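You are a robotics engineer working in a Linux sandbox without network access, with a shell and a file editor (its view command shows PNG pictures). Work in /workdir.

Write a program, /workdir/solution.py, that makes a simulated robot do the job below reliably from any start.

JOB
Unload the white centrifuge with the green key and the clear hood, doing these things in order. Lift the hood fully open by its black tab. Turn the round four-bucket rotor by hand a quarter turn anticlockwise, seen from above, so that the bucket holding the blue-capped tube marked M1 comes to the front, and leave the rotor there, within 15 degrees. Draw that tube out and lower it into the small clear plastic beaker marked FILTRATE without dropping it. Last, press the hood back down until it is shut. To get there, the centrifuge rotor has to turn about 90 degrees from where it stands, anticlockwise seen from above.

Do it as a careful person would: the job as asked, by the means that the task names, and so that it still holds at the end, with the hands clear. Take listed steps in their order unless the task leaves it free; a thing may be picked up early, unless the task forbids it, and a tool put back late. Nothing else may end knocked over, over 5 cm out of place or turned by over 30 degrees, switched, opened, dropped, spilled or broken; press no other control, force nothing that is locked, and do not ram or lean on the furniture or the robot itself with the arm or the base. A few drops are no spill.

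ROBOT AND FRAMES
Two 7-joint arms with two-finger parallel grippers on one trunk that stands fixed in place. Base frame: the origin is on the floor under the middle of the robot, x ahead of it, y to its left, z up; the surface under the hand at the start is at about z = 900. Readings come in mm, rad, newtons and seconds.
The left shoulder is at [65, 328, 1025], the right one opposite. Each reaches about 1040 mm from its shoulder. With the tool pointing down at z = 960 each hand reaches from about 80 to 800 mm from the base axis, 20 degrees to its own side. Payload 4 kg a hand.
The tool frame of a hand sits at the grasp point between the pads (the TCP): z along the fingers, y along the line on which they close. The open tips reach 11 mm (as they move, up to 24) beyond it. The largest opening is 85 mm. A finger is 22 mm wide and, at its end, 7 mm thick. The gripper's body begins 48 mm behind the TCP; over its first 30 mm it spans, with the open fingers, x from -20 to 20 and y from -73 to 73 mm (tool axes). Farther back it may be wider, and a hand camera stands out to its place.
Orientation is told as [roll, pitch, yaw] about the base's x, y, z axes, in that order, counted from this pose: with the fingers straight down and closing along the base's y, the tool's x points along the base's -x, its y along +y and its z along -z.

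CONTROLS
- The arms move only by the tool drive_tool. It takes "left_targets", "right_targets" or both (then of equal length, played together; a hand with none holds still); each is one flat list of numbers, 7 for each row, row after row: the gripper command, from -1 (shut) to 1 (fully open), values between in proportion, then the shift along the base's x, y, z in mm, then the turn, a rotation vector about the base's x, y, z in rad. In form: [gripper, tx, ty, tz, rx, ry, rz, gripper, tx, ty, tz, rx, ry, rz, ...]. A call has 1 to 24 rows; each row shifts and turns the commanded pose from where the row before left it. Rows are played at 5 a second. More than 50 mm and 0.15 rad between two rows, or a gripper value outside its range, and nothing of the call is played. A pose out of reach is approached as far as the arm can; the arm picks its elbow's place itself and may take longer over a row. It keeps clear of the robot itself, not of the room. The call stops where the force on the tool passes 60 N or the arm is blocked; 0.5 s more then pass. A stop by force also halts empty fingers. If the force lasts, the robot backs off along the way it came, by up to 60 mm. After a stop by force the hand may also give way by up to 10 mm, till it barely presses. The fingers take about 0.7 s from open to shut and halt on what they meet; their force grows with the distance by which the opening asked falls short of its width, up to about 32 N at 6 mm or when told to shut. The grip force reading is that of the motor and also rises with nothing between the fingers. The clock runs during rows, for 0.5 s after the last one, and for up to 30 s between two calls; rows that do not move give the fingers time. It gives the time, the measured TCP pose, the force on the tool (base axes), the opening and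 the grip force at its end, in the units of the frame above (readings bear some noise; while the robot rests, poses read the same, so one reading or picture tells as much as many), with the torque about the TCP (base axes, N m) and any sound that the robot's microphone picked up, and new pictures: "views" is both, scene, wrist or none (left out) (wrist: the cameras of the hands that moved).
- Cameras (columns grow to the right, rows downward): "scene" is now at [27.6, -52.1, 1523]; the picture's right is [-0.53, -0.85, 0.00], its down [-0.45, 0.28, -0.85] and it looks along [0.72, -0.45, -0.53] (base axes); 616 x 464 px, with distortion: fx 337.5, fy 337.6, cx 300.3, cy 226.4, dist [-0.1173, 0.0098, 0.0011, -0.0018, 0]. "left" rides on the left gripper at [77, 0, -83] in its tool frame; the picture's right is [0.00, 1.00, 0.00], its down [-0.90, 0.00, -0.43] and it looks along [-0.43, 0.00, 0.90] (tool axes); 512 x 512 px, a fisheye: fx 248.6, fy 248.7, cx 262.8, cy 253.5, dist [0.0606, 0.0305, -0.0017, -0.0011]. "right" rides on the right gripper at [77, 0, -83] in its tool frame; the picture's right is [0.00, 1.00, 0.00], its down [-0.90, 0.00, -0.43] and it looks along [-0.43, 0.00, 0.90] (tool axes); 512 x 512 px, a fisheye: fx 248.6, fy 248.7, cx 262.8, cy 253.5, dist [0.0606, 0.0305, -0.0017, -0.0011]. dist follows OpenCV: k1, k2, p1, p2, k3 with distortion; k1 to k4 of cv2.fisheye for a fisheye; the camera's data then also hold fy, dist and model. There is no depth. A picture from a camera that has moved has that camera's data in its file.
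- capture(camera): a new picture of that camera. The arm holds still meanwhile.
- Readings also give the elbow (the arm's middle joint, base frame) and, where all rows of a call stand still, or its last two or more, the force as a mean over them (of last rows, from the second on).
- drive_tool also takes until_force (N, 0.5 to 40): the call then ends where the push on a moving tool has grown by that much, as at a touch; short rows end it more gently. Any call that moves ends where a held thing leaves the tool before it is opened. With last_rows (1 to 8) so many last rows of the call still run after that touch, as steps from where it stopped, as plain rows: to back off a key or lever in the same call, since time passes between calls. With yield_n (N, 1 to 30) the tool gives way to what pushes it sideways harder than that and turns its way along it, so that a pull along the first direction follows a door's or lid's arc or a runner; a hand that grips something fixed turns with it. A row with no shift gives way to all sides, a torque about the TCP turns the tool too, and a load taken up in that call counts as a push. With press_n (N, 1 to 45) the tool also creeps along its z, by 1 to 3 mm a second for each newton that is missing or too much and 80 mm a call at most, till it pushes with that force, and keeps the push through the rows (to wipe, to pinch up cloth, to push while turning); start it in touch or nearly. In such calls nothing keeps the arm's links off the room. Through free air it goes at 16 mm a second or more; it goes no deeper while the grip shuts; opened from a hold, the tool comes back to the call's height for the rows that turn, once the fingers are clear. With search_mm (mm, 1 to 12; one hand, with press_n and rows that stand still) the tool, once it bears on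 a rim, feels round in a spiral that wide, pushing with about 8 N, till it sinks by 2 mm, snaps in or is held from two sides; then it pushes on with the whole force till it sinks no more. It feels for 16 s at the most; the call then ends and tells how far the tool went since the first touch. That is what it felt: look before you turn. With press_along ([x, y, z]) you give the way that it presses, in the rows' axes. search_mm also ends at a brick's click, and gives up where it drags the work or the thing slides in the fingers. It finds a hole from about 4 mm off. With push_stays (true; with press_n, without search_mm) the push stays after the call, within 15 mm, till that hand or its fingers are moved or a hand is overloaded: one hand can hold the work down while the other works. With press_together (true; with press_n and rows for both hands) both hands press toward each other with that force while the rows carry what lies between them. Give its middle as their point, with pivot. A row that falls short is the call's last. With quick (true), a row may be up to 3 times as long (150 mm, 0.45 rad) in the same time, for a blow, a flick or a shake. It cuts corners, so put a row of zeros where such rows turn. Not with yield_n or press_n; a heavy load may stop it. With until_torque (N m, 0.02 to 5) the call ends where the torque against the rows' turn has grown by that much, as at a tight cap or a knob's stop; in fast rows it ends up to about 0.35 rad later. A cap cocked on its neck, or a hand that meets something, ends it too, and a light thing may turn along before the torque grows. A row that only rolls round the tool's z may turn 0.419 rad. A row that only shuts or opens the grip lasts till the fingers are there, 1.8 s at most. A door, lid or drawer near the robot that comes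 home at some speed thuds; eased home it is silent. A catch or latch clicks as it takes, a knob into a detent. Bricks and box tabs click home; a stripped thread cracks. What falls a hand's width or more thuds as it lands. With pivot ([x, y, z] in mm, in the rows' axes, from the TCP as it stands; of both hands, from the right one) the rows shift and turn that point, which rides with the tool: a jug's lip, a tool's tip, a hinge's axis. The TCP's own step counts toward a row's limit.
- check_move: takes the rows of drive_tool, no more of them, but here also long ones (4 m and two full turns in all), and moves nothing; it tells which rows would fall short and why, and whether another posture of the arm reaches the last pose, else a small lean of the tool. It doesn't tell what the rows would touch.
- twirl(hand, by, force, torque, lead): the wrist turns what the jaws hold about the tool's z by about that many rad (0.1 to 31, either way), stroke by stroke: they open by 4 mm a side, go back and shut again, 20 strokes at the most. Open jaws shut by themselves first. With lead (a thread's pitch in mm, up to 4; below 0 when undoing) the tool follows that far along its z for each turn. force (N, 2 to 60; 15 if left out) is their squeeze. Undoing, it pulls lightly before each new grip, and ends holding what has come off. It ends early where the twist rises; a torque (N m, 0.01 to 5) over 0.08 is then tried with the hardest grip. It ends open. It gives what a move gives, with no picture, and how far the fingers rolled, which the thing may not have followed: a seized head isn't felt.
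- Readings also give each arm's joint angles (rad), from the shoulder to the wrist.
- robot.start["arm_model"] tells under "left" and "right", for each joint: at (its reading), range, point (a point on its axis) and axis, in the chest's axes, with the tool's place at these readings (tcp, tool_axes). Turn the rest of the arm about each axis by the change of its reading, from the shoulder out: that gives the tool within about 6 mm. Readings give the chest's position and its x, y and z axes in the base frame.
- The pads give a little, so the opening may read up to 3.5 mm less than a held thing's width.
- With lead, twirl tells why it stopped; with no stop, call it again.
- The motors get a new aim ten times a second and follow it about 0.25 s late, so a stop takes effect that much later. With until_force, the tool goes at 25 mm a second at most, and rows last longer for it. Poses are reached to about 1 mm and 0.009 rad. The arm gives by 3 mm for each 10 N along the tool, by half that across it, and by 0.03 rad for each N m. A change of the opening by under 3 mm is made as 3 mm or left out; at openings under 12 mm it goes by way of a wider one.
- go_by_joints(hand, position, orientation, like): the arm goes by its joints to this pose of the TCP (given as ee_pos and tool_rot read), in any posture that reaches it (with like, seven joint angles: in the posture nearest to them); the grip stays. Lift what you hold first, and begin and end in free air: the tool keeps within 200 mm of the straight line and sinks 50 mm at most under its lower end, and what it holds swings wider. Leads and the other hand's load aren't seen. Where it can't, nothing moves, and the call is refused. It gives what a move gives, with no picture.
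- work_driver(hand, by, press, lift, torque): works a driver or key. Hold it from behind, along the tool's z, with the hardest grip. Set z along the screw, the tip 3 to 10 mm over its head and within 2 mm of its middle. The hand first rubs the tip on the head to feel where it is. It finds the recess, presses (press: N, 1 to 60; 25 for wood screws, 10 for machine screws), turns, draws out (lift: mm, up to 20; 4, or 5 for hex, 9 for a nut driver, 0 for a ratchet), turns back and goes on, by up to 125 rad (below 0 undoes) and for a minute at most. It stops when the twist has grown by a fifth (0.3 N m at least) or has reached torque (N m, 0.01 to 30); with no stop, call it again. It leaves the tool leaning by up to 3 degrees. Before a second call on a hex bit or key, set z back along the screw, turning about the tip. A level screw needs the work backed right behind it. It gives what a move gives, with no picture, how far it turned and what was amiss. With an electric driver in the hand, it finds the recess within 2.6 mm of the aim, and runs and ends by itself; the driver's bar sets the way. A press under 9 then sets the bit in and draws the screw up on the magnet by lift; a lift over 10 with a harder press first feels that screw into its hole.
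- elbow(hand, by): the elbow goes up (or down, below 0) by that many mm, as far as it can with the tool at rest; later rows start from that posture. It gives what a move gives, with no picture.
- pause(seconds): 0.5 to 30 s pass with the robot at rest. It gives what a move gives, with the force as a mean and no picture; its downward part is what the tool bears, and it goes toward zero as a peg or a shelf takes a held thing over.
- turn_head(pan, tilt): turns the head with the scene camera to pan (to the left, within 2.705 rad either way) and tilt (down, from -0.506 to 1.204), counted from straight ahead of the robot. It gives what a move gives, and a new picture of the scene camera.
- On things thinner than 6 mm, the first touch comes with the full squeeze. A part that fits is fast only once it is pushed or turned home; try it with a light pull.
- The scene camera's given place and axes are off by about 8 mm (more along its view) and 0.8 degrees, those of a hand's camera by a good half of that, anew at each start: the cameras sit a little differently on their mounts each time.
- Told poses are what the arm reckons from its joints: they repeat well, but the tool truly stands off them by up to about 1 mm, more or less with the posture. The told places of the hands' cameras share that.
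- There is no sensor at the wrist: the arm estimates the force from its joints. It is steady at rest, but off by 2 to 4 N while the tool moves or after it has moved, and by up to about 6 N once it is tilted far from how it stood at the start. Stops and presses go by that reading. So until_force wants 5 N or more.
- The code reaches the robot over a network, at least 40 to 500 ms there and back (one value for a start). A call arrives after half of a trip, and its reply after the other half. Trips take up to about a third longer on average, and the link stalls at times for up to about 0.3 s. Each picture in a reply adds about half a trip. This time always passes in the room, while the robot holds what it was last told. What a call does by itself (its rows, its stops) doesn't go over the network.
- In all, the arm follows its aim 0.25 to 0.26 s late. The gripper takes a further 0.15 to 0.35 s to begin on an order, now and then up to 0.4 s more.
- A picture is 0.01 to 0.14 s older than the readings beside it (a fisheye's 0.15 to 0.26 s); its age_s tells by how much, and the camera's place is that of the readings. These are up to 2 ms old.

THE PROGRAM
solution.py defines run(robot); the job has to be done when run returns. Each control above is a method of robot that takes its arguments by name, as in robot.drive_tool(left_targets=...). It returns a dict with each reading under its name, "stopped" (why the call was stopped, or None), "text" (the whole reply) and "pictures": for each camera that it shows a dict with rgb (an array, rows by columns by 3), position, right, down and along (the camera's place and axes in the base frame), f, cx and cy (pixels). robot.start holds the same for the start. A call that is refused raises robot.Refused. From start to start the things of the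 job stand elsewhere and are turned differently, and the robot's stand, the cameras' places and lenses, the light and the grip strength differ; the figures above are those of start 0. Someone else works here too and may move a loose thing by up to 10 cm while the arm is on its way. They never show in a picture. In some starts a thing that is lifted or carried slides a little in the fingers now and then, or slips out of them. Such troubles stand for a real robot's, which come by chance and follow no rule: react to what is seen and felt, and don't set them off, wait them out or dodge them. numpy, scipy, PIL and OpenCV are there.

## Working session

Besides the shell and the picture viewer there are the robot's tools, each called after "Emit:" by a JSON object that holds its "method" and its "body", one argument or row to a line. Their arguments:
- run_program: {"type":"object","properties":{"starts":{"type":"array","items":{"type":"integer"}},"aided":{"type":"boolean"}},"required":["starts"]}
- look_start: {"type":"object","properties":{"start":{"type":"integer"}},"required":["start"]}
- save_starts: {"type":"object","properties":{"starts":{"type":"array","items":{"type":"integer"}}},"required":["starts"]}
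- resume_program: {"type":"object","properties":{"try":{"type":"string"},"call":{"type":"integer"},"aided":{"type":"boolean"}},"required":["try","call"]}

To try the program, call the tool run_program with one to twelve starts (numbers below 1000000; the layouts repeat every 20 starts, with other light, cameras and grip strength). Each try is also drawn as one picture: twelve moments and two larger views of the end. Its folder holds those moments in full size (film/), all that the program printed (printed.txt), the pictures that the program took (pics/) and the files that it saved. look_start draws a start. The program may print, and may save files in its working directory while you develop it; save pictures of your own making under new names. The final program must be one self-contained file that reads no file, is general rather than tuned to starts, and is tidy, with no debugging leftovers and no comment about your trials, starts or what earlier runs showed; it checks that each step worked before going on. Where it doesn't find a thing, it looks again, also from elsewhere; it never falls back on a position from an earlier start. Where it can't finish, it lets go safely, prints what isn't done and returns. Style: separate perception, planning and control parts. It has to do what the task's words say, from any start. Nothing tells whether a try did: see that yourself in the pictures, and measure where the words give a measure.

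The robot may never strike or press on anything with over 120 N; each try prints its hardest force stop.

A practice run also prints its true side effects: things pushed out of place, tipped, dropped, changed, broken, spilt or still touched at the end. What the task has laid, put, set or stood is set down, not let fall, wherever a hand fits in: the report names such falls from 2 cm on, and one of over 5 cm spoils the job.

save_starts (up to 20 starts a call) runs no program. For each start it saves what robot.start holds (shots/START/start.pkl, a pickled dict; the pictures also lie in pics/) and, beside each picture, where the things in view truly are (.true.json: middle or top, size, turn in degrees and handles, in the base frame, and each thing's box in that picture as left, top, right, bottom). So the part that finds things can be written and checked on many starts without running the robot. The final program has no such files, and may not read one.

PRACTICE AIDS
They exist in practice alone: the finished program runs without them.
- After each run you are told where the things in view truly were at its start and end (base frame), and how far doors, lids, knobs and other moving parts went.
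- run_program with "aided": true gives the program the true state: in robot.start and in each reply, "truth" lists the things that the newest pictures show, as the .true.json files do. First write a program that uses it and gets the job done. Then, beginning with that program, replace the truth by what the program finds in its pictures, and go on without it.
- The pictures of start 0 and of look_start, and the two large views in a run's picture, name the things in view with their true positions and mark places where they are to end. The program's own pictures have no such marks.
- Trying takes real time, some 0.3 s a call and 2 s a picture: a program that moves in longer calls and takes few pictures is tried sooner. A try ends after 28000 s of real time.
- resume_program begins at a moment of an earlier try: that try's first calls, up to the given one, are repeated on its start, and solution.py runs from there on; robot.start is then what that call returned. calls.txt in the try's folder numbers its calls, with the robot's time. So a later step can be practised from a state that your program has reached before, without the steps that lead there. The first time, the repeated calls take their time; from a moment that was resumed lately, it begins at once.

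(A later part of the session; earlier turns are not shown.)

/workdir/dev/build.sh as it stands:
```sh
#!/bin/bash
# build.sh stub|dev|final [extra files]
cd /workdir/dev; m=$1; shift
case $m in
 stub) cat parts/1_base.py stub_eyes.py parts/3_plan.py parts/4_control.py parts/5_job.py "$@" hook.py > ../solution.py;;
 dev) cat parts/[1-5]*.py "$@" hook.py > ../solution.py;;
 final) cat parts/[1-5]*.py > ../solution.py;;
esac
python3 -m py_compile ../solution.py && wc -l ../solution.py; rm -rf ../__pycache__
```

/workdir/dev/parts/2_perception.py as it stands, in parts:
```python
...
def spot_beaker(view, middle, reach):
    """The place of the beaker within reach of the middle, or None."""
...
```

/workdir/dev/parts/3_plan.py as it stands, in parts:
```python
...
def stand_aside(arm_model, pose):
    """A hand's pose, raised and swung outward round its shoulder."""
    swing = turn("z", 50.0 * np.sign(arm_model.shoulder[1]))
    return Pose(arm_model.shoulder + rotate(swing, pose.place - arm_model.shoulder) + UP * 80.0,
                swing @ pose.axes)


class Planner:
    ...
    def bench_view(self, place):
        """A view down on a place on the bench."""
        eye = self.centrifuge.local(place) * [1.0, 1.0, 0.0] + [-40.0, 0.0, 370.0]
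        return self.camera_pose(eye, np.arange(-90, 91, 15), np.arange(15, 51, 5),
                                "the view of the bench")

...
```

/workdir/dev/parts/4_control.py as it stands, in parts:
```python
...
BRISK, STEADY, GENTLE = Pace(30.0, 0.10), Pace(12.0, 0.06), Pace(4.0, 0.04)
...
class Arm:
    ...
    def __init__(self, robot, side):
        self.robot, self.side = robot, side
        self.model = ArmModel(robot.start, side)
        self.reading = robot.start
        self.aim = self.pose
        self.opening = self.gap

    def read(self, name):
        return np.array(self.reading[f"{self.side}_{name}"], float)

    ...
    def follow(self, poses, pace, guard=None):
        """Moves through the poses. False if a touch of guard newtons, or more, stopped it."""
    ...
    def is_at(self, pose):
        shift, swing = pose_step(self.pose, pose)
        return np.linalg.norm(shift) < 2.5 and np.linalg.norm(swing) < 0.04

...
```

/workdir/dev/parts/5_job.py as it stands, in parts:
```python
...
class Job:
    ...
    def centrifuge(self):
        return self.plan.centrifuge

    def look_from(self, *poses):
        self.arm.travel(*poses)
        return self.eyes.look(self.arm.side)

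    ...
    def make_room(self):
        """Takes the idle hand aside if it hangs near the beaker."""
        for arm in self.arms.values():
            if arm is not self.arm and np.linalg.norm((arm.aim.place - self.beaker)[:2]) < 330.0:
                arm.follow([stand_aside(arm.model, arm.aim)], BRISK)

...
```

```bash
cd /workdir/dev; cat parts/5_job.py
```

```text
# =====================================================================================
# The job
# =====================================================================================

ATTEMPTS = 3
CRUISE_HEIGHT = BENCH_HEIGHT + 310.0
TAB_WIDTH = TAB_BOX[1, 1] - TAB_BOX[0, 1]
FREE_SWING = 77.0  # up to this angle the hood moves easily
STOP_FORCE = 41.0  # resistance that marks the end of the hood's travel
STAYS_OPEN = 64.0  # let go, the hood may settle back to this angle
PRESS_FROM = 9.0
ROTOR_TOLERANCE = 4.0


def arc(pose_at, start, end):
    angles = np.linspace(start, end, math.ceil(abs(end - start) / 2.0) + 2)
    return [pose_at(angle) for angle in angles[1:]]


class Job:
    """The steps of the job, each with its own check."""

    def __init__(self, robot):
        self.arms = {side: Arm(robot, side) for side in ("left", "right")}
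        self.eyes = Eyes(robot, self.arms)
        self.arm = self.plan = self.beaker = self.bucket = self.tilt = None
        self.hood_angle = 0.0

    @property
    def centrifuge(self):
        return self.plan.centrifuge

    def look_from(self, *poses):
        self.arm.travel(*poses)
        return self.eyes.look(self.arm.side)

    def return_to_front(self):
        self.arm.travel(self.plan.front_view())
        self.arm.unwind()

    def look_at_centrifuge(self):
        """A view from the front, which also brings the centrifuge's frame up to date."""
        self.return_to_front()
        for pose in (self.plan.front_view(), *self.plan.side_views()):
            view = self.look_from(pose)
            frame = track_centrifuge(view, self.centrifuge)
            if frame is not None:
                self.plan.centrifuge = frame
                return view
        raise Unfinished("the centrifuge is lost from sight")

    # ---- finding things ----

    def scout(self):
        """Looks round with one hand's camera after the other until the centrifuge is seen."""
        for arm in self.arms.values():
            home, posture = arm.aim, arm.read("joint angles")
            outward = np.sign(arm.model.shoulder[1])
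            arm.rise_to(CRUISE_HEIGHT)
            for azimuth in (20.0 * outward, 65.0 * outward, -25.0 * outward):
                arm.repose(lookout_pose(arm.model, azimuth))
                rough = spot_centrifuge([self.eyes.look(arm.side), self.eyes.look("scene")])
                if rough is not None:
                    break
            if rough is None or arm is not self.nearest_arm(rough.place):
                arm.repose(home.shifted(UP * 50.0), posture)
            if rough is not None:
                return rough
        raise Unfinished("the centrifuge is nowhere to be seen")

    def nearest_arm(self, place):
        return min(self.arms.values(), key=lambda arm: np.linalg.norm(arm.model.shoulder - place))

    def take_posture(self):
        """Turns the camera on top and the elbow up, high over the front of the bench."""
        self.arm.rise_to(CRUISE_HEIGHT)
        view = self.plan.survey_pose(0.0, 450.0)
        halfway = lookout_pose(self.arm.model, bearing(view.place - self.arm.model.shoulder))
        if not (self.arm.repose(view) or self.arm.repose(halfway)):
            raise Unfinished("the arm finds no way into its working posture")

    def find_centrifuge(self):
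        rough = spot_centrifuge(self.eyes.first_views()) or self.scout()
        for _ in range(ATTEMPTS):
            self.arm = self.nearest_arm(rough.place)
            self.plan = Planner(self.arm.model, rough)
            self.take_posture()
            first = self.look_from(self.plan.survey_pose(0.0, 400.0))
            self.plan.centrifuge = spot_centrifuge([first]) or rough
            views = [first, *map(self.look_from, self.plan.side_views())]
            frame = survey_centrifuge(views, self.centrifuge)
            if frame is not None:
                self.plan.centrifuge = frame
                self.eyes.mounts[self.arm.side] = first.mount
                self.hood_angle = hood_angle(views, frame, 0.55) or 0.0
                return
            rough = self.scout()
        raise Unfinished("the centrifuge cannot be measured")

    def confirm_beaker(self, guess):
        """Looks at a place from two sides. Gives the beaker's place if it stands near there."""
        aside = 50.0 * self.centrifuge.axes[:, 1]
        try:
            first = self.look_from(self.plan.bench_view(guess + aside))
            place = spot_beaker(first, guess, 220.0)
            if place is None:
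                return None
            side = 1.0 if (place - first.told.place) @ aside > 0.0 else -1.0
            second = self.look_from(self.plan.bench_view(place + side * aside))
        except OutOfReach:
            return None
        place, support = beaker_fit([first, second], place)
        return place if support > 0.7 else None

    def find_beaker(self):
        self.return_to_front()
        middle = self.centrifuge.point([-300.0, 0.0, 0.0])
        views = [self.eyes.look("scene"), self.eyes.look(self.arm.side), *self.eyes.first_views()]
        rings = sorted((ring for view in views for ring in beaker_candidates(view, middle, 600.0)),
                       key=lambda ring: -ring[0])
        guesses = [place for score, place in rings if score > 0.55 and self.plan.is_bare_bench(place)]
        for guess in guesses[:3] + self.plan.bench_sweep():
            self.beaker = self.confirm_beaker(guess)
            if self.beaker is not None:
                self.make_room()
                return
        raise Unfinished("the beaker is nowhere to be seen")

    def make_room(self):
        """Takes the idle hand aside if it hangs near the beaker."""
        for arm in self.arms.values():
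            if arm is not self.arm and np.linalg.norm((arm.aim.place - self.beaker)[:2]) < 330.0:
                arm.follow([stand_aside(arm.model, arm.aim)], BRISK)

    # ---- the hood ----

    def measure_hood(self, likely_raised=True):
        self.arm.opening = FULL_OPENING
        views, angle = [], None
        if likely_raised:
            views.append(self.look_from(self.plan.hood_view()))
            angle = hood_angle(views, self.centrifuge, 0.75)
        if angle is None:
            views += [self.look_at_centrifuge(), *map(self.look_from, self.plan.side_views())]
            angle = hood_angle(views, self.centrifuge, 0.45)
            self.return_to_front()
        if angle is None:
            raise Unfinished("the hood's tab is not to be seen")
        self.hood_angle = angle
        return angle

    def pinch_tab(self, angle, pinch):
        pose = self.plan.tab_pose(angle, pinch)
        if pose is None:
            raise Unfinished("the tab is out of reach")
        self.arm.opening = TAB_WIDTH + 18.0
        self.arm.travel(pose.backed(70.0, 25.0), pose.backed(28.0, 4.0))
        self.arm.follow([pose.backed(12.0), pose], GENTLE, guard=10.0)
        return self.arm.grasp(TAB_WIDTH)

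    def repinch_tab(self, pinch, next_pinch):
        angle = self.plan.tab_angle(self.arm.pose, pinch)
        self.arm.set_opening(TAB_WIDTH + 10.0)
        self.arm.follow([self.plan.tab_pose(angle, next_pinch)], GENTLE, guard=10.0)
        return self.arm.grasp(TAB_WIDTH)

    def swing_tab(self, end, pinch):
        start = self.plan.tab_angle(self.arm.aim, pinch)
        path = arc(lambda angle: self.plan.tab_pose(angle, pinch), min(start, self.plan.tab_reach()), end)
        return self.arm.follow(path, STEADY) and self.arm.holds(TAB_WIDTH)

    def release_tab(self):
        self.arm.set_opening(TAB_WIDTH + 18.0)
        self.arm.travel(self.arm.aim.backed(20.0, 15.0), self.arm.aim.backed(90.0, 35.0), pace=STEADY)

    def lift_by_tab(self):
        last = min(FREE_SWING, self.plan.tab_reach() - 3.5)
        if self.hood_angle < REGRIP_ANGLE:
            held = (self.pinch_tab(self.hood_angle, LOW_PINCH)
                    and self.swing_tab(REGRIP_ANGLE, LOW_PINCH)
                    and self.repinch_tab(LOW_PINCH, HIGH_PINCH))
        else:
            held = self.pinch_tab(min(self.hood_angle, last), HIGH_PINCH)
        if held:
            self.swing_tab(last, HIGH_PINCH)
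        self.release_tab()

    def push_to_stop(self):
        """Pushes the hood through its stiff last degrees. True if its stop was felt."""
        pose_at = self.plan.final_push(self.hood_angle)
        start = pose_at(self.hood_angle)
        self.arm.opening = 0.0
        self.arm.travel(start.backed(70.0), start.backed(20.0))
        unloaded = self.arm.force
        self.arm.follow([start, *arc(pose_at, self.hood_angle, FREE_SWING + 2.0)], GENTLE, guard=25.0)
        for angle in np.arange(FREE_SWING + 4.0, HOOD_TRAVEL + 6.0, 1.25):
            self.arm.follow([pose_at(angle)], GENTLE)
            resistance = (unloaded - self.arm.force) @ self.centrifuge.axes[:, 0]
            if resistance > STOP_FORCE:
                break
        self.arm.follow(arc(pose_at, angle, STAYS_OPEN), GENTLE)
        self.arm.travel(self.arm.aim.backed(70.0))
        return resistance > STOP_FORCE and angle > HOOD_TRAVEL - 2.5

    def open_hood(self):
        for _ in range(ATTEMPTS):
            self.look_at_centrifuge()
            if self.hood_angle < STAYS_OPEN:
                self.lift_by_tab()
            if self.measure_hood() > STAYS_OPEN and self.push_to_stop() and self.measure_hood() > STAYS_OPEN:
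                return
        raise Unfinished("the hood does not open fully")

    def pull_into_reach(self):
        """Draws the open hood forward by its side wall until the tab can be reached."""
        pose_at = self.plan.wall_pinch(self.hood_angle)
        start = pose_at(self.hood_angle)
        self.arm.opening = 30.0
        self.arm.travel(start.backed(130.0), start.backed(35.0))
        self.arm.follow([start], GENTLE, guard=10.0)
        self.arm.set_opening(0.0)
        self.arm.follow(arc(pose_at, self.hood_angle, REGRIP_ANGLE + 5.0), STEADY)
        self.arm.set_opening(30.0)
        self.arm.travel(self.arm.aim.backed(110.0))

    def lower_by_tab(self):
        if self.hood_angle > REGRIP_ANGLE:
            held = (self.pinch_tab(self.hood_angle, HIGH_PINCH)
                    and self.swing_tab(REGRIP_ANGLE, HIGH_PINCH)
                    and self.repinch_tab(HIGH_PINCH, LOW_PINCH))
        else:
            held = self.pinch_tab(self.hood_angle, LOW_PINCH)
        held = held and self.swing_tab(PRESS_FROM, LOW_PINCH)
        self.release_tab()
        return held

    def press_shut(self):
        """Presses on the hood's top; True if it comes to rest at the height of the shut hood."""
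        pose_at = self.plan.top_press()
        above = pose_at(PRESS_FROM + 8.0)
        self.arm.opening = 0.0
        self.arm.travel(above.backed(50.0), above)
        touched = not self.arm.follow(arc(pose_at, PRESS_FROM + 8.0, -8.0), Pace(2.5, 0.04), guard=15.0)
        height = (self.arm.pose.place - pose_at(0.0).place) @ UP
        self.arm.travel(self.arm.aim.backed(40.0))
        return touched and abs(height) < 4.0

    def shut_hood(self):
        for _ in range(ATTEMPTS):
            if self.measure_hood() > self.plan.tab_reach() - 2.0:
                self.pull_into_reach()
                self.measure_hood()
            lowered = self.hood_angle < PRESS_FROM + 4.0 or self.lower_by_tab()
            if lowered and self.press_shut() and self.measure_hood(likely_raised=False) < 1.5:
                return
            self.look_at_centrifuge()
        raise Unfinished("the hood does not shut")

    # ---- the rotor ----

    def measure_rotor(self):
        """Finds the bearing of the tube's bucket. True if the tube is in it."""
        self.arm.opening = FULL_OPENING
        view = self.look_at_centrifuge()
        seen = tube_bearing(view, self.centrifuge)
        if seen is None and self.bucket is None:
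            for pose in self.plan.side_views():
                if seen is None:
                    view = self.look_from(pose)
                    seen = tube_bearing(view, self.centrifuge)
            if seen is None:
                raise Unfinished("no blue cap is to be seen in the rotor")
        guess = self.bucket if seen is None else seen
        self.bucket = FRONT + wrap(rotor_bearing(view, self.centrifuge, guess) - FRONT)
        return seen is not None

    def turn_bucket(self, start, end):
        path = self.plan.rotor_stroke(start, end, self.hood_angle)
        self.arm.opening = BUCKET_WIDTH + 12.0
        self.arm.travel(path[0].backed(90.0), path[0].backed(25.0))
        if self.arm.follow(path[:1], GENTLE, guard=10.0):
            self.arm.set_opening(BUCKET_WIDTH - 4.0)
            self.arm.follow(path[1:], Pace(4.0, 0.06), guard=25.0)
        self.arm.set_opening(BUCKET_WIDTH + 12.0)
        self.arm.travel(self.arm.aim.backed(90.0), pace=STEADY)

    def turn_rotor(self, tolerance=ROTOR_TOLERANCE):
        for _ in range(ATTEMPTS + 3):
            self.measure_rotor()
            to_go = FRONT - self.bucket
            if abs(to_go) < tolerance:
                return
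            end = self.bucket + to_go / math.ceil(abs(to_go) / 52.0)
            self.turn_bucket(self.bucket, end)
            self.bucket = end
        raise Unfinished("the rotor does not come to the front")

    # ---- the tube ----

    def draw_tube(self):
        """Takes the tube by its cap and lifts it clear of the rotor. True if it is still held."""
        grasp, self.tilt = self.plan.cap_grasp(self.bucket, self.hood_angle, self.beaker)
        self.arm.opening = CAP_WIDTH + 18.0
        self.arm.travel(grasp.backed(80.0), grasp.backed(28.0))
        if self.arm.follow([grasp], GENTLE, guard=10.0) and self.arm.grasp(CAP_WIDTH):
            self.eyes.look(self.arm.side)
            lifted = self.arm.follow([grasp.shifted(UP * (CARRY_HEIGHT - TUBE_SEAT))], Pace(7.0, 0.04))
            self.eyes.look(self.arm.side)
            if lifted and self.arm.holds(CAP_WIDTH):
                self.arm.travel(self.arm.aim.shifted(-100.0 * self.centrifuge.axes[:, 0]), pace=STEADY)
                return True
        self.arm.set_opening(CAP_WIDTH + 18.0)
        self.arm.travel(self.arm.aim.backed(80.0), pace=STEADY)
        return False

    def beaker_is_below(self, least_support):
        place, support = beaker_fit([self.eyes.look(self.arm.side)], self.beaker)
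        if support > max(least_support, 0.6):
            self.beaker = place
        return support > least_support and self.arm.holds(CAP_WIDTH)

    def lower_tube(self, azimuth):
        """Lowers the tube until it stands on the beaker's floor. False, and raised, if it does not."""
        def lower_to(foot, pace, guard):
            return self.arm.follow([tube_pose(self.beaker + UP * foot, azimuth, self.tilt)], pace, guard)

        self.arm.travel(*(tube_pose(self.beaker + UP * (BEAKER_HEIGHT + over), azimuth, self.tilt)
                          for over in (50.0, 25.0)))
        if (self.beaker_is_below(0.3) and lower_to(25.0, GENTLE, 7.0) and self.beaker_is_below(0.55)
                and not lower_to(BEAKER_FLOOR - 8.0, Pace(2.5, 0.04), 6.0)):
            return True
        lower_to(BEAKER_HEIGHT + 50.0, STEADY, None)
        return False

    def place_tube(self):
        """Brings the held tube to the beaker. True if it is seen in the beaker afterwards."""
        for _ in range(ATTEMPTS + 1):
            azimuth = self.plan.beaker_azimuth(self.beaker, self.tilt)
            view = self.look_from(carry_view(self.beaker, azimuth, self.tilt))
            if not self.arm.holds(CAP_WIDTH):
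                return False
            place = spot_beaker(view, self.beaker, 140.0)
            if place is None:
                self.find_beaker()
            elif np.linalg.norm(place - self.beaker) > 25.0:
                self.beaker = place
                self.make_room()
            else:
                self.beaker = place
                if self.lower_tube(azimuth):
                    self.arm.set_opening(CAP_WIDTH + 5.0)
                    self.arm.travel(self.arm.aim.shifted(UP * 30.0), pace=GENTLE)
                    self.arm.opening = FULL_OPENING
                    view = self.look_from(carry_view(self.beaker, azimuth, self.tilt))
                    place = spot_beaker(view, self.beaker, 140.0)
                    return cap_in_beaker(view, self.beaker if place is None else place)
        raise Unfinished("the tube does not go into the beaker")

    def move_tube(self):
        for _ in range(ATTEMPTS + 1):
            if self.draw_tube() and self.place_tube():
                self.turn_rotor(tolerance=2.0 * ROTOR_TOLERANCE)
                return
            if not self.measure_rotor():
                raise Unfinished("the tube is lost")
        raise Unfinished("the tube does not come out")


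def run(robot):
    job = Job(robot)
    steps = [("find the centrifuge", job.find_centrifuge), ("find the beaker", job.find_beaker),
             ("open the hood", job.open_hood), ("turn the rotor", job.turn_rotor),
             ("move the tube to the beaker", job.move_tube), ("shut the hood", job.shut_hood)]
    for index, (name, step) in enumerate(steps):
        try:
            step()
        except (Unfinished, robot.Refused) as trouble:
            print(f"Stopped: {trouble}. Not done: {', '.join(left for left, _ in steps[index:])}.")
            return
    print("Done.")
```

```bash
cd /workdir/dev; cat showlog.py summ.py data.py pv.py x_cord.py; ls /workdir; python3 showlog.py 013_start32
```

```text
import sys,json,glob,numpy as np
np.set_printoptions(precision=2,suppress=True,linewidth=200)
d=sorted(glob.glob(f'/workdir/runs/{sys.argv[1]}*'))[-1]; pat=sys.argv[2] if len(sys.argv)>2 else ''
import re
for l in open(d+'/log.jsonl'):
    e=json.loads(l); who='<'.join(e['who'][:2])
    if not re.search(pat,'<'.join(e['who'])): continue
    if 'refused' in e: print(e); continue
    if e['call']=='capture': print(e['n'],'cap',e['cam'],e.get('lid'),e.get('tube')); continue
    print(e['n'],e['t'],e['call'][:5],who[:26],'F',np.round(e['wrist_force']).astype(int),'g',e['finger_gap'],'q',np.round(e['joint angles'],1),'lid',e.get('lid'),'rot',e.get('rotor'),(e['stop'] or '')[:50],e['extra'] or '')
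import sys,json,glob,numpy as np
for d in sorted(glob.glob(f'/workdir/runs/{sys.argv[1]}*')):
    L=[json.loads(l) for l in open(d+'/log.jsonl')]; L=[e for e in L if 'refused' not in e]
    b=[e['beaker'] for e in L if e.get('beaker')]
    mv=[(e['n'],e['who'][:2],e['beaker']) for p,e in zip(L,L[1:]) if p.get('beaker') and e.get('beaker') and np.linalg.norm(np.subtract(p['beaker'],e['beaker']))>4]
    ax=[(e['n'],e['who'][:2],e['axis']) for p,e in zip(L,L[1:]) if p.get('axis') and e.get('axis') and np.linalg.norm(np.subtract(p['axis'],e['axis']))>3]
    print(d.split('/')[-1],'beaker moves',mv,'centrifuge moves',ax,'sounds',[(e['n'],e['who'][0],e['extra']) for e in L if e['extra'] and e['extra']!=['taken']])
    for e in L:
        if e['call']=='drive_tool' and 5<e['finger_gap']<30 and set(e['who'])&{'draw_tube','place_tube'} and 'measure_rotor' not in e['who'] and e.get('tube'):
            c,t=e['tube'][0]; print('   [',e['n'],np.round(np.subtract(c,e['ee_pos'])).astype(int)[2],t,e['finger_gap'],']',end='')
    print()
import glob, json, os, re, pickle, numpy as np, cv2
def pic(path):
    p = json.load(open(path + '.json')); p['rgb'] = cv2.imread(path + '.png')[..., ::-1].copy(); return p
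def captures(run):
    """[(log entry, path without extension)] of a run, in order"""
    d = sorted(glob.glob(f'/workdir/runs/{run}'))[-1]
    log = [json.loads(l) for l in open(d + '/log.jsonl')]
    caps = [e for e in log if e['call'] in ('capture', 'turn_head') and 'refused' not in e]
    files = [f[:-4] for f in sorted(glob.glob(d + '/pics/*.png')) if not os.path.basename(f).startswith('000')]
    assert len(caps) == len(files), (d, len(caps), len(files))
    return list(zip(caps, files))
def start_of(run): return int(run.split('start')[1])
if __name__ == '__main__':
    import sys
    for run in sys.argv[2:]:
        print(' '.join(f + '.png' for e, f in captures(run) if re.search(sys.argv[1], '<'.join(e['who']))))
import numpy as np, cv2, json, re
np.set_printoptions(precision=2, suppress=True, linewidth=200)
exec(open('/workdir/dev/parts/1_base.py').read() + open('/workdir/dev/parts/2_perception.py').read())
import lib, data
def true_frame(n):
    C, L = lib.truth(n); return upright_frame([*C.o[:2], 900.0], np.degrees(C.yaw)), np.array([*L['plastic beaker']['centre'][:2], 900.0])
def run_views(run, pat, mount=None):
    out = []; gap = 85; d = sorted(data.glob.glob(f'/workdir/runs/{run}'))[-1]
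    log = [json.loads(l) for l in open(d + '/log.jsonl')]
    for e, f in data.captures(run):
        if re.search(pat, '<'.join(e['who'])):
            gap = [x['finger_gap'] for x in log if x['n'] < e['n'] and x.get('finger_gap') is not None][-1:] or [85]
            v = View(data.pic(f), np.zeros(6) if mount is None else mount, None if e['cam'] in ('scene', None) else gap[0]); v.e = e; v.f = f; out.append(v)
    return out
def draw(v, outlines, box=None, sc=3):
    im = cv2.resize(cv2.imread(v.f + '.png'), None, fx=sc, fy=sc, interpolation=cv2.INTER_CUBIC)
    for o in outlines:
        for p in v.project(o if isinstance(o, np.ndarray) else o.points): cv2.circle(im, tuple(np.round((p + 0.5) * sc - 0.5).astype(int)), 1, (0, 0, 255), -1)
    return im if box is None else im[box[1] * sc:box[3] * sc, box[0] * sc:box[2] * sc]
RUNS = ['008_start3', '008_start4'] + [f'011_start{n}' for n in (1, 7, 10, 12, 14, 19)] + [f'012_start{n}' for n in (0, 2, 5, 8, 11, 13, 17, 27)]

import pickle
def run(robot):
    robot.start.setdefault('arm_model', pickle.load(open('/workdir/shots/4/start.pkl','rb'))['arm_model'])
    job = Job(robot); job.arm = arm = job.arms['right']; arm.opening = 0.0
    C = upright_frame([711.0, -527.0, 900.0], -45.0); job.plan = Planner(arm.model, C)
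    job.swing_tab(79, HIGH_PINCH); job.release_tab()
    pose_at = job.plan.hood_stroke([-110.0, 0.0, 169.0], [0.0, 0.0, FINGERTIP], np.arange(85.0, 101.0, 5.0), (75.0, 88.0))
    a = 75.0; start = pose_at(a); arm.opening = 0.0
    arm.travel(start.backed(60.0), start.backed(20.0))
    arm.follow([start, *arc(pose_at, a, 82.0)], GENTLE); a = 82.0
    for k in range(12):
        a += 1.5
        ok = arm.follow([pose_at(a)], GENTLE)
        f = C.axes.T @ arm.force
        print(round(a,1), TRUTH['centrifuge lid']['now'], np.round(f), TRUTH['centrifuge rotor']['centre'], TRUTH['centrifuge rotor']['now'])
        if not ok or abs(f[0]) > 52 or TRUTH['centrifuge lid']['now'] > 87.8: break
    arm.follow(arc(pose_at, a, 70.0), GENTLE); arm.travel(arm.aim.backed(80))
    print(TRUTH['centrifuge lid']['now'], TRUTH['centrifuge rotor']['centre'])
dev
pics
runs
shots
solution.py
start0
tmp
1 2.0 drive take_posture<find_centrifu F [-1  0  1] g 85.2 q [-2.  -0.3 -1.4  1.3 -0.3  1.9 -2.7] lid -0.0 rot -0.0  
2 9.0 go_by take_posture<find_centrifu F [2 1 0] g 85.2 q [ 0.5  0.3 -0.   1.1  0.3  1.2 -0.5] lid -0.0 rot -0.0  
3 10.1 pause take_posture<find_centrifu F [2 1 0] g 85.2 q [ 0.5  0.3 -0.   1.1  0.3  1.2 -0.5] lid -0.0 rot -0.0  
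4 11.7 drive look_from<find_centrifuge F [1 1 1] g 85.2 q [ 0.5  0.3 -0.   1.3  0.3  1.  -0.6] lid -0.0 rot -0.0  
5 cap left -0.0 [[[875.0, 178.0, 1031.0], 0]]
6 14.4 drive look_from<find_centrifuge F [0 0 0] g 85.2 q [ 0.8  0.7  0.2  0.9  0.6  1.3 -1.3] lid -0.0 rot -0.0  
7 cap left -0.0 [[[875.0, 178.0, 1031.0], 0]]
8 18.1 drive look_from<find_centrifuge F [-1  3  2] g 85.2 q [-0.5  0.4 -0.7  1.4 -0.1  0.9  0.5] lid -0.0 rot -0.0  
9 cap left -0.0 [[[875.0, 178.0, 1031.0], 0]]
10 21.3 drive return_to_front<find_beake F [-1  1  1] g 85.2 q [ 0.2  0.3 -0.3  1.3  0.5  1.  -0.7] lid -0.0 rot -0.0  
11 cap scene -0.0 [[[875.0, 178.0, 1031.0], 0]]
12 cap left -0.0 [[[875.0, 178.0, 1031.0], 0]]
13 27.3 drive look_from<confirm_beaker F [2 0 0] g 85.2 q [ 0.9  0.5 -0.4  1.   0.7  1.5 -1.2] lid -0.0 rot -0.0  
14 cap left -0.0 [[[875.0, 178.0, 1031.0], 0]]
15 29.6 drive look_from<confirm_beaker F [-2 22  4] g 85.2 q [ 1.1  0.6 -0.3  0.9  0.9  1.4 -1.4] lid -0.0 rot -0.0  
16 30.7 pause look_from<confirm_beaker F [-2 22  4] g 85.2 q [ 1.1  0.6 -0.3  0.9  0.9  1.4 -1.4] lid -0.0 rot -0.0  
17 32.1 drive look_from<confirm_beaker F [ 0 28  6] g 85.2 q [ 1.1  0.7 -0.3  0.9  0.9  1.4 -1.4] lid -0.0 rot -0.0  
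```

```bash
cd /workdir/runs; ls 013_start32 013_start32/film; cat 013_start32/printed.txt; tail -n 3 013_start32/log.jsonl | cut -c1-900; cat /workdir/shots/32/pics/000_right.json | head -c 600
```

```text
013_start32:
calls.txt
film
film.png
log.jsonl
pics
printed.txt
solution.py

013_start32/film:
00_0s.png
01_9s.png
02_9s.png
03_14s.png
04_14s.png
05_21s.png
06_21s.png
07_21s.png
08_21s.png
09_27s.png
10_27s.png
11_32s.png
Stopped: the arm falls short of a pose. Not done: find the beaker, open the hood, turn the rotor, move the tube to the beaker, shut the hood.
{"n": 15, "call": "drive_tool", "who": ["look_from", "confirm_beaker", "find_beaker"], "t": 29.6, "stop": null, "cam": null, "side": "left", "ee_pos": [453.5, -213.1, 1161.1], "tool_rot": [0.038, 0.789, 3.136], "wrist_force": [-1.5, 22.1, 3.7], "finger_gap": 85.2, "grasp_force": 0.0, "joint angles": [1.119, 0.639, -0.304, 0.909, 0.946, 1.41, -1.382], "elbow": [174.1, 108.1, 1364.2], "extra": [], "lid": -0.0, "rotor": -0.0, "axis": [875.0, 130.0, 996.0], "beaker": [486.0, -170.0, 935.0], "tube": [[[875.0, 178.0, 1031.0], 0]]}
{"n": 16, "call": "pause", "who": ["look_from", "confirm_beaker", "find_beaker"], "t": 30.7, "stop": null, "cam": null, "side": "left", "ee_pos": [453.4, -213.2, 1161.2], "tool_rot": [0.04, 0.789, 3.136], "wrist_force": [-1.5, 21.8, 3.6], "finger_gap": 85.2, "grasp_force": 0.1, "joint angles": [1.119, 0.637, -0.305, 0.911, 0.946, 1.408, -1.384], "elbow": [174.0, 109.0, 1364.0], "extra": [], "lid": -0.0, "rotor": -0.0, "axis": [875.0, 130.0, 996.0], "beaker": [486.0, -170.0, 935.0], "tube": [[[875.0, 178.0, 1031.0], 0]]}
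{"n": 17, "call": "drive_tool", "who": ["look_from", "confirm_beaker", "find_beaker"], "t": 32.1, "stop": null, "cam": null, "side": "left", "ee_pos": [451.8, -216.5, 1161.1], "tool_rot": [0.03, 0.784, -3.133], "wrist_force": [0.3, 28.5, 6.2], "finger_gap": 85.2, "grasp_force": 0.1, "joint angles": [1.134, 0.663, -0.297, 0.859, 0.944, 1.449, -1.377], "elbow": [174.0, 99.0, 1357.9], "extra": [], "lid": -0.0, "rotor": -0.0, "axis": [875.0, 130.0, 996.0], "beaker": [486.0, -170.0, 935.0], "tube": [[[875.0, 178.0, 1031.0], 0]]}
{"position": [296.1, -335.7, 1213.1], "right": [0.0014, 1.0, -0.0007], "down": [0.9018, -0.001, 0.4321], "along": [0.4321, -0.0012, -0.9018], "f": 248.6, "cx": 262.8, "cy": 253.5, "fy": 248.7, "dist": [0.0606, 0.0305, -0.0017, -0.0011], "model": "fisheye", "age_s": 0.168}
```

View /workdir/runs/013_start32/film/11_32s.png

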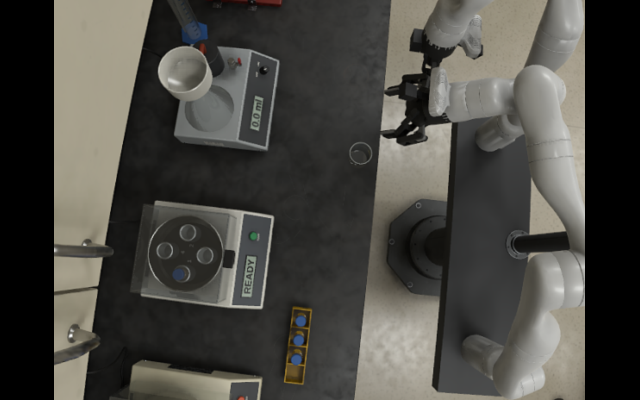

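```bash
cd /workdir/dev; python3 - <<'E'
import re
p='parts/5_job.py'; s=open(p).read()
s=s.replace('''        aside = 50.0 * self.centrifuge.axes[:, 1]
        try:
            first = self.look_from(self.plan.bench_view(guess + aside))
            place = spot_beaker(first, guess, 220.0)
            if place is None:
                return None
            side = 1.0 if (place - first.told.place) @ aside > 0.0 else -1.0
            second = self.look_from(self.plan.bench_view(place + side * aside))
''','''        aside = 50.0 * self.centrifuge.axes[:, 1]
        try:
            first = self.look_down_on(guess + aside)
            place = spot_beaker(first, guess, 220.0)
            if place is None:
                return None
            side = 1.0 if (place - first.told.place) @ aside > 0.0 else -1.0
            second = self.look_down_on(place + side * aside)
''')
s=s.replace('''            if self.beaker is not None:
                self.make_room()
                return
''','''            if self.beaker is not None:
                return
''')
s=s.replace('''    def make_room(self):
        """Takes the idle hand aside if it hangs near the beaker."""
        for arm in self.arms.values():
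            if arm is not self.arm and np.linalg.norm((arm.aim.place - self.beaker)[:2]) < 330.0:
                arm.follow([stand_aside(arm.model, arm.aim)], BRISK)

''','')
s=s.replace('''    def return_to_front(self):''','''    def make_room(self, place):
        """Takes the idle hand aside if it hangs near a place where the other is to go."""
        for arm in self.arms.values():
            aside = stand_aside(arm.model, arm.home)
            is_near = np.linalg.norm((arm.aim.place - place)[:2]) < 450.0
            if arm is not self.arm and is_near and not arm.is_at(aside):
                arm.follow([aside], BRISK)

    def look_down_on(self, place):
        pose = self.plan.bench_view(place)
        self.make_room(place)
        return self.look_from(pose)

    def return_to_front(self):''')
s=s.replace("                self.make_room()\n","                self.make_room(place)\n")
open(p,'w').write(s)
p='parts/4_control.py'; s=open(p).read()
s=s.replace('''        self.aim = self.pose
        self.opening = self.gap
''','''        self.home = self.aim = self.pose
        self.opening = self.gap
''')
open(p,'w').write(s)
E
./build.sh dev
```

```text
1284 ../solution.py
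```

Emit:
{"method": "run_program", "body": {
  "starts": [52,47,54,41,46,59]
}}

```text
start 52: the program ran to its end; ended at 231 s after 112 calls; force stops 0; side effects: none; picture: runs/014_start52/film.png
truly, at the start (base frame, mm): centrifuge lid middle [873.0, 130.0, 1047.0], turned to -0.0 degrees (shut 0.0, open 88.0); centrifuge rotor middle [875.0, 130.0, 996.0], turned to -0.0 degrees (shut 0.0, open 360.0); centrifuge tube middle [875.0, 178.0, 1031.0], turned 90.0 degrees; plastic beaker middle [486.0, -170.0, 935.0], turned -85.0 degrees; centrifuge tube middle [590.0, 353.0, 941.0], turned -88.0 degrees; centrifuge tube middle [590.0, 307.0, 941.0], turned -86.0 degrees; centrifuge tube middle [590.0, 261.0, 941.0], turned -96.0 degrees; tube rack middle [590.0, 330.0, 915.0], turned -90.0 degrees; water bath start key middle [712.0, 470.0, 959.0], slid to -0.0 (shut 0.0, open 3.0); water bath temp dial middle [702.0, 540.0, 961.0], turned to 0.0 degrees (shut 0.0, open 180.0); filter pump switch middle [761.0, -370.0, 965.0], turned to 0.0 degrees (shut 0.0, open 90.0); microfibre cloth middle [552.0, 649.0, 901.0], its own corners [[411.0, 819.0, 866.0], [412.0, 496.0, 862.0], [706.0, 487.0, 903.0], [710.0, 805.0, 905.0]], 96% lying open
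truly, at the end (base frame, mm): centrifuge lid middle [872.0, 130.0, 1047.0], turned to -0.0 degrees (shut 0.0, open 88.0); centrifuge rotor middle [875.0, 130.0, 996.0], turned to 92.6 degrees (shut 0.0, open 360.0); centrifuge tube middle [485.0, -169.0, 941.0], turned -169.0 degrees; plastic beaker middle [486.0, -170.0, 935.0], turned -85.0 degrees; centrifuge start key middle [731.0, 70.0, 963.0], slid to -0.0 (shut 0.0, open 3.0); centrifuge tube middle [590.0, 261.0, 941.0], turned -96.0 degrees; centrifuge tube middle [590.0, 307.0, 941.0], turned -86.0 degrees; centrifuge middle [840.0, 130.0, 968.0], turned -90.0 degrees; centrifuge tube middle [590.0, 353.0, 941.0], turned -88.0 degrees; tube rack middle [590.0, 330.0, 915.0], turned -90.0 degrees; water bath start key middle [712.0, 470.0, 959.0], slid to -0.0 (shut 0.0, open 3.0); mud bench third unit top drawer middle [612.0, -50.0, 768.0], slid to 0.0 (shut 0.0, open 400.0)
truly, parts that move: centrifuge lid turns from 0 (shut) to 88 (open) degrees: -0 at the start, -0 to 86.7 on the way, -0 at the end; centrifuge rotor turns from 0 (shut) to 360 (open) degrees: -0 at the start, -0.2 to 92.6 on the way, 92.6 at the end; water bath start key slides from 0 (shut) to 3 (open) mm: -0 at the start, -0 to -0 on the way, -0 at the end; water bath temp dial turns from 0 (shut) to 180 (open) degrees: 0 at the start, 0 to 0 on the way, 0 at the end; filter pump switch turns from 0 (shut) to 90 (open) degrees: 0 at the start, 0 to 0 on the way, 0 at the end; centrifuge start key slides from 0 (shut) to 3 (open) mm: -0 at the start, -0 to -0 on the way, -0 at the end; mud bench third unit top drawer slides from 0 (shut) to 400 (open) mm: 0 at the start, 0 to 0 on the way, 0 at the end; water bath hood turns from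 0 (shut) to 88 (open) degrees: -0 at the start, -0 to -0 on the way, -0 at the end
Done.

start 47: the program ran to its end; ended at 285 s after 117 calls; force stops 0; side effects: none; picture: runs/014_start47/film.png
truly, at the start (base frame, mm): centrifuge lid middle [873.0, 230.0, 1047.0], turned to -0.0 degrees (shut 0.0, open 88.0); centrifuge rotor middle [875.0, 230.0, 996.0], turned to -0.0 degrees (shut 0.0, open 360.0); centrifuge tube middle [875.0, 278.0, 1031.0], turned 90.0 degrees; plastic beaker middle [583.0, -145.0, 935.0], turned -158.0 degrees; centrifuge tube middle [590.0, 361.0, 941.0], turned -96.0 degrees; centrifuge tube middle [590.0, 407.0, 941.0], turned -86.0 degrees; centrifuge tube middle [590.0, 453.0, 941.0], turned -88.0 degrees; tube rack middle [590.0, 430.0, 915.0], turned -90.0 degrees; filter pump switch middle [761.0, -270.0, 965.0], turned to 0.0 degrees (shut 0.0, open 90.0); centrifuge start key middle [732.0, 170.0, 963.0], slid to -0.0 (shut 0.0, open 3.0)
truly, at the end (base frame, mm): centrifuge lid middle [873.0, 230.0, 1047.0], turned to -0.0 degrees (shut 0.0, open 88.0); centrifuge rotor middle [875.0, 230.0, 996.0], turned to 87.9 degrees (shut 0.0, open 360.0); centrifuge tube middle [583.0, -144.0, 941.0], turned 171.0 degrees; plastic beaker middle [583.0, -145.0, 935.0], turned -158.0 degrees; centrifuge start key middle [731.0, 170.0, 963.0], slid to -0.0 (shut 0.0, open 3.0); centrifuge tube middle [590.0, 361.0, 941.0], turned -96.0 degrees; centrifuge tube middle [590.0, 407.0, 941.0], turned -86.0 degrees; centrifuge middle [840.0, 230.0, 968.0], turned -90.0 degrees; centrifuge tube middle [590.0, 453.0, 941.0], turned -88.0 degrees; tube rack middle [590.0, 430.0, 915.0], turned -90.0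 degrees; mud bench third unit top drawer middle [612.0, 50.0, 768.0], slid to 0.0 (shut 0.0, open 400.0)
truly, parts that move: centrifuge lid turns from 0 (shut) to 88 (open) degrees: -0 at the start, -0 to 86.7 on the way, -0 at the end; centrifuge rotor turns from 0 (shut) to 360 (open) degrees: -0 at the start, -0 to 88 on the way, 87.9 at the end; filter pump switch turns from 0 (shut) to 90 (open) degrees: 0 at the start, 0 to 0 on the way, 0 at the end; centrifuge start key slides from 0 (shut) to 3 (open) mm: -0 at the start, -0 to -0 on the way, -0 at the end; water bath start key slides from 0 (shut) to 3 (open) mm: -0 at the start, -0 to -0 on the way, -0 at the end; mud bench third unit top drawer slides from 0 (shut) to 400 (open) mm: 0 at the start, 0 to 0 on the way, 0 at the end; water bath temp dial turns from 0 (shut) to 180 (open) degrees: 0 at the start, 0 to 0 on the way, 0 at the end; water bath hood turns from 0 (shut) to 88 (open) degrees: -0 at the start, -0 to -0 on the way, -0 at the end
Done.

start 54: the program ran to its end; ended at 288 s after 124 calls; force stops 0; side effects: none; picture: runs/014_start54/film.png
truly, at the start (base frame, mm): centrifuge lid middle [923.0, 130.0, 1047.0], turned to -0.0 degrees (shut 0.0, open 88.0); centrifuge rotor middle [925.0, 130.0, 996.0], turned to -0.0 degrees (shut 0.0, open 360.0); centrifuge tube middle [925.0, 178.0, 1031.0], turned 90.0 degrees; plastic beaker middle [522.0, -47.0, 935.0], turned 37.0 degrees; centrifuge tube middle [640.0, 353.0, 941.0], turned -88.0 degrees; centrifuge tube middle [640.0, 307.0, 941.0], turned -86.0 degrees; centrifuge tube middle [640.0, 261.0, 941.0], turned -96.0 degrees; tube rack middle [640.0, 330.0, 915.0], turned -90.0 degrees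; water bath start key middle [762.0, 470.0, 959.0], slid to -0.0 (shut 0.0, open 3.0)
truly, at the end (base frame, mm): centrifuge lid middle [923.0, 130.0, 1047.0], turned to -0.0 degrees (shut 0.0, open 88.0); centrifuge rotor middle [925.0, 130.0, 996.0], turned to 90.3 degrees (shut 0.0, open 360.0); centrifuge tube middle [521.0, -48.0, 941.0], turned -172.0 degrees; plastic beaker middle [522.0, -47.0, 935.0], turned 37.0 degrees; centrifuge start key middle [781.0, 70.0, 963.0], slid to -0.0 (shut 0.0, open 3.0); centrifuge tube middle [640.0, 261.0, 941.0], turned -96.0 degrees; centrifuge tube middle [640.0, 307.0, 941.0], turned -86.0 degrees; centrifuge middle [890.0, 130.0, 968.0], turned -90.0 degrees; centrifuge tube middle [640.0, 353.0, 941.0], turned -88.0 degrees; tube rack middle [640.0, 330.0, 915.0], turned -90.0 degrees; water bath start key middle [762.0, 470.0, 959.0], slid to -0.0 (shut 0.0, open 3.0); mud bench third unit top drawer middle [662.0, -50.0, 768.0], slid to 0.0 (shut 0.0, open 400.0)
truly, parts that move: centrifuge lid turns from 0 (shut) to 88 (open) degrees: -0 at the start, -0 to 85.8 on the way, -0 at the end; centrifuge rotor turns from 0 (shut) to 360 (open) degrees: -0 at the start, -0.3 to 90.4 on the way, 90.3 at the end; water bath start key slides from 0 (shut) to 3 (open) mm: -0 at the start, -0 to -0 on the way, -0 at the end; centrifuge start key slides from 0 (shut) to 3 (open) mm: -0 at the start, -0 to -0 on the way, -0 at the end; mud bench third unit top drawer slides from 0 (shut) to 400 (open) mm: 0 at the start, 0 to 0 on the way, 0 at the end; water bath temp dial turns from 0 (shut) to 180 (open) degrees: 0 at the start, 0 to 0 on the way, 0 at the end; water bath hood turns from 0 (shut) to 88 (open) degrees: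 -0 at the start, -0 to -0 on the way, -0 at the end; mud bench third unit second drawer slides from 0 (shut) to 400 (open) mm: 0 at the start, 0 to 0 on the way, 0 at the end
Done.

start 41: the program ran to its end; ended at 225 s after 113 calls; force stops 0; side effects: none; picture: runs/014_start41/film.png
truly, at the start (base frame, mm): centrifuge lid middle [737.0, 568.0, 1047.0], turned to -0.0 degrees (shut 0.0, open 88.0); centrifuge rotor middle [739.0, 569.0, 996.0], turned to -0.0 degrees (shut 0.0, open 360.0); centrifuge tube middle [705.0, 603.0, 1031.0], turned 135.0 degrees; plastic beaker middle [711.0, 89.0, 935.0], turned -133.0 degrees; centrifuge tube middle [445.0, 460.0, 941.0], turned -51.0 degrees; centrifuge tube middle [412.0, 493.0, 941.0], turned -41.0 degrees; centrifuge tube middle [380.0, 525.0, 941.0], turned -43.0 degrees; tube rack middle [396.0, 509.0, 915.0], turned -45.0 degrees; centrifuge start key middle [680.0, 425.0, 963.0], slid to -0.0 (shut 0.0, open 3.0); water bath start key middle [384.0, 695.0, 959.0], slid to -0.0 (shut 0.0, open 3.0); water bath temp dial middle [327.0, 737.0, 961.0], turned to 0.0 degrees (shut 0.0, open 180.0)
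truly, at the end (base frame, mm): centrifuge lid middle [738.0, 566.0, 1047.0], turned to -0.0 degrees (shut 0.0, open 88.0); centrifuge rotor middle [739.0, 568.0, 996.0], turned to 90.1 degrees (shut 0.0, open 360.0); centrifuge tube middle [712.0, 88.0, 941.0], turned -171.0 degrees; plastic beaker middle [712.0, 88.0, 935.0], turned -133.0 degrees; centrifuge start key middle [679.0, 425.0, 963.0], slid to -0.0 (shut 0.0, open 3.0); centrifuge tube middle [445.0, 460.0, 941.0], turned -51.0 degrees; centrifuge tube middle [412.0, 493.0, 941.0], turned -41.0 degrees; centrifuge middle [714.0, 543.0, 968.0], turned -45.0 degrees; centrifuge tube middle [380.0, 525.0, 941.0], turned -43.0 degrees; tube rack middle [396.0, 509.0, 915.0], turned -45.0 degrees; water bath start key middle [384.0, 695.0, 959.0], slid to -0.0 (shut 0.0, open 3.0); mud bench third unit top drawer middle [680.0, 256.0, 768.0], slid to 0.0 (shut 0.0, open 400.0)
truly, parts that move: centrifuge lid turns from 0 (shut) to 88 (open) degrees: -0 at the start, -0 to 87.2 on the way, -0 at the end; centrifuge rotor turns from 0 (shut) to 360 (open) degrees: -0 at the start, -0 to 90.2 on the way, 90.1 at the end; centrifuge start key slides from 0 (shut) to 3 (open) mm: -0 at the start, -0 to -0 on the way, -0 at the end; water bath start key slides from 0 (shut) to 3 (open) mm: -0 at the start, -0 to -0 on the way, -0 at the end; water bath temp dial turns from 0 (shut) to 180 (open) degrees: 0 at the start, 0 to 0 on the way, 0 at the end; mud bench third unit top drawer slides from 0 (shut) to 400 (open) mm: 0 at the start, 0 to 0 on the way, 0 at the end; water bath hood turns from 0 (shut) to 88 (open) degrees: -0 at the start, -0 to -0 on the way, -0 at the end; filter pump switch turns from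 0 (shut) to 90 (open) degrees: 0 at the start, 0 to 0 on the way, 0 at the end
Done.

start 46: the program ran to its end; ended at 228 s after 114 calls; force stops 0; side effects: none; picture: runs/014_start46/film.png
truly, at the start (base frame, mm): centrifuge lid middle [709.0, -525.0, 1047.0], turned to -0.0 degrees (shut 0.0, open 88.0); centrifuge rotor middle [711.0, -527.0, 996.0], turned to -0.0 degrees (shut 0.0, open 360.0); centrifuge tube middle [745.0, -493.0, 1031.0], turned 45.0 degrees; plastic beaker middle [288.0, -477.0, 935.0], turned -103.0 degrees; centrifuge start key middle [567.0, -468.0, 963.0], slid to -0.0 (shut 0.0, open 3.0); centrifuge tube middle [602.0, -233.0, 941.0], turned -141.0 degrees; centrifuge tube middle [634.0, -200.0, 941.0], turned -131.0 degrees; tube rack middle [651.0, -184.0, 915.0], turned -135.0 degrees; mud bench third unit top drawer middle [398.0, -468.0, 768.0], slid to 0.0 (shut 0.0, open 400.0); centrifuge tube middle [667.0, -168.0, 941.0], turned -133.0 degrees; centrifuge middle [686.0, -502.0, 968.0], turned -135.0 degrees
truly, at the end (base frame, mm): centrifuge lid middle [709.0, -525.0, 1047.0], turned to -0.0 degrees (shut 0.0, open 88.0); centrifuge rotor middle [711.0, -527.0, 996.0], turned to 90.6 degrees (shut 0.0, open 360.0); centrifuge tube middle [286.0, -478.0, 941.0], turned 92.0 degrees; plastic beaker middle [287.0, -477.0, 935.0], turned -102.0 degrees; centrifuge start key middle [567.0, -468.0, 963.0], slid to -0.0 (shut 0.0, open 3.0); centrifuge tube middle [602.0, -233.0, 941.0], turned -141.0 degrees; centrifuge tube middle [634.0, -200.0, 941.0], turned -131.0 degrees; centrifuge middle [686.0, -502.0, 968.0], turned -135.0 degrees; centrifuge tube middle [667.0, -168.0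, 941.0], turned -133.0 degrees; tube rack middle [651.0, -184.0, 915.0], turned -135.0 degrees; water bath start key middle [836.0, -171.0, 959.0], slid to -0.0 (shut 0.0, open 3.0); mud bench third unit top drawer middle [398.0, -468.0, 768.0], slid to 0.0 (shut 0.0, open 400.0)
truly, parts that move: centrifuge lid turns from 0 (shut) to 88 (open) degrees: -0 at the start, -0 to 86.5 on the way, -0 at the end; centrifuge rotor turns from 0 (shut) to 360 (open) degrees: -0 at the start, -0 to 90.6 on the way, 90.6 at the end; centrifuge start key slides from 0 (shut) to 3 (open) mm: -0 at the start, -0 to -0 on the way, -0 at the end; mud bench third unit top drawer slides from 0 (shut) to 400 (open) mm: 0 at the start, 0 to 0 on the way, 0 at the end; water bath start key slides from 0 (shut) to 3 (open) mm: -0 at the start, -0 to -0 on the way, -0 at the end; filter vent valve turns from 0 (shut) to 90 (open) degrees: 90 at the start, 90 to 90 on the way, 90 at the end; water bath temp dial turns from 0 (shut) to 180 (open) degrees: 0 at the start, 0 to 0 on the way, 0 at the end; water bath hood turns from 0 (shut) to 88 (open) degrees: -0 at the start, -0 to -0 on the way, -0 at the end
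Done.

start 59: the program ran to its end; ended at 263 s after 120 calls; force stops 0; side effects: none; picture: runs/014_start59/film.png
truly, at the start (base frame, mm): centrifuge lid middle [923.0, 80.0, 1047.0], turned to -0.0 degrees (shut 0.0, open 88.0); centrifuge rotor middle [925.0, 80.0, 996.0], turned to -0.0 degrees (shut 0.0, open 360.0); centrifuge tube middle [925.0, 128.0, 1031.0], turned 90.0 degrees; plastic beaker middle [671.0, 90.0, 935.0], turned 162.0 degrees; centrifuge tube middle [640.0, 303.0, 941.0], turned -88.0 degrees; centrifuge tube middle [640.0, 257.0, 941.0], turned -86.0 degrees; centrifuge tube middle [640.0, 211.0, 941.0], turned -96.0 degrees; tube rack middle [640.0, 280.0, 915.0], turned -90.0 degrees; microfibre cloth middle [602.0, 599.0, 901.0], its own corners [[461.0, 769.0, 866.0], [462.0, 446.0, 862.0], [756.0, 437.0, 903.0], [760.0, 755.0, 905.0]], 96% lying open; water bath start key middle [762.0, 420.0, 959.0], slid to -0.0 (shut 0.0, open 3.0); water bath temp dial middle [752.0, 490.0, 961.0], turned to 0.0 degrees (shut 0.0, open 180.0)
truly, at the end (base frame, mm): centrifuge lid middle [923.0, 80.0, 1047.0], turned to -0.0 degrees (shut 0.0, open 88.0); centrifuge rotor middle [925.0, 80.0, 996.0], turned to 90.8 degrees (shut 0.0, open 360.0); centrifuge tube middle [672.0, 91.0, 941.0], turned -150.0 degrees; plastic beaker middle [671.0, 90.0, 935.0], turned 162.0 degrees; centrifuge start key middle [781.0, 20.0, 963.0], slid to -0.0 (shut 0.0, open 3.0); centrifuge tube middle [640.0, 211.0, 941.0], turned -96.0 degrees; centrifuge tube middle [640.0, 257.0, 941.0], turned -86.0 degrees; centrifuge middle [890.0, 80.0, 968.0], turned -90.0 degrees; centrifuge tube middle [640.0, 303.0, 941.0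], turned -88.0 degrees; tube rack middle [640.0, 280.0, 915.0], turned -90.0 degrees; water bath start key middle [762.0, 420.0, 959.0], slid to -0.0 (shut 0.0, open 3.0); mud bench third unit top drawer middle [662.0, -100.0, 768.0], slid to 0.0 (shut 0.0, open 400.0)
truly, parts that move: centrifuge lid turns from 0 (shut) to 88 (open) degrees: -0 at the start, -0 to 86.6 on the way, -0 at the end; centrifuge rotor turns from 0 (shut) to 360 (open) degrees: -0 at the start, -0 to 91 on the way, 90.8 at the end; water bath start key slides from 0 (shut) to 3 (open) mm: -0 at the start, -0 to -0 on the way, -0 at the end; water bath temp dial turns from 0 (shut) to 180 (open) degrees: 0 at the start, 0 to 0 on the way, 0 at the end; centrifuge start key slides from 0 (shut) to 3 (open) mm: -0 at the start, -0 to -0 on the way, -0 at the end; mud bench third unit top drawer slides from 0 (shut) to 400 (open) mm: 0 at the start, 0 to 0 on the way, 0 at the end; filter vent valve turns from 0 (shut) to 90 (open) degrees: 90 at the start, 90 to 90 on the way, 90 at the end; water bath hood turns from 0 (shut) to 88 (open) degrees: -0 at the start, -0 to -0 on the way, -0 at the end
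Done.
```

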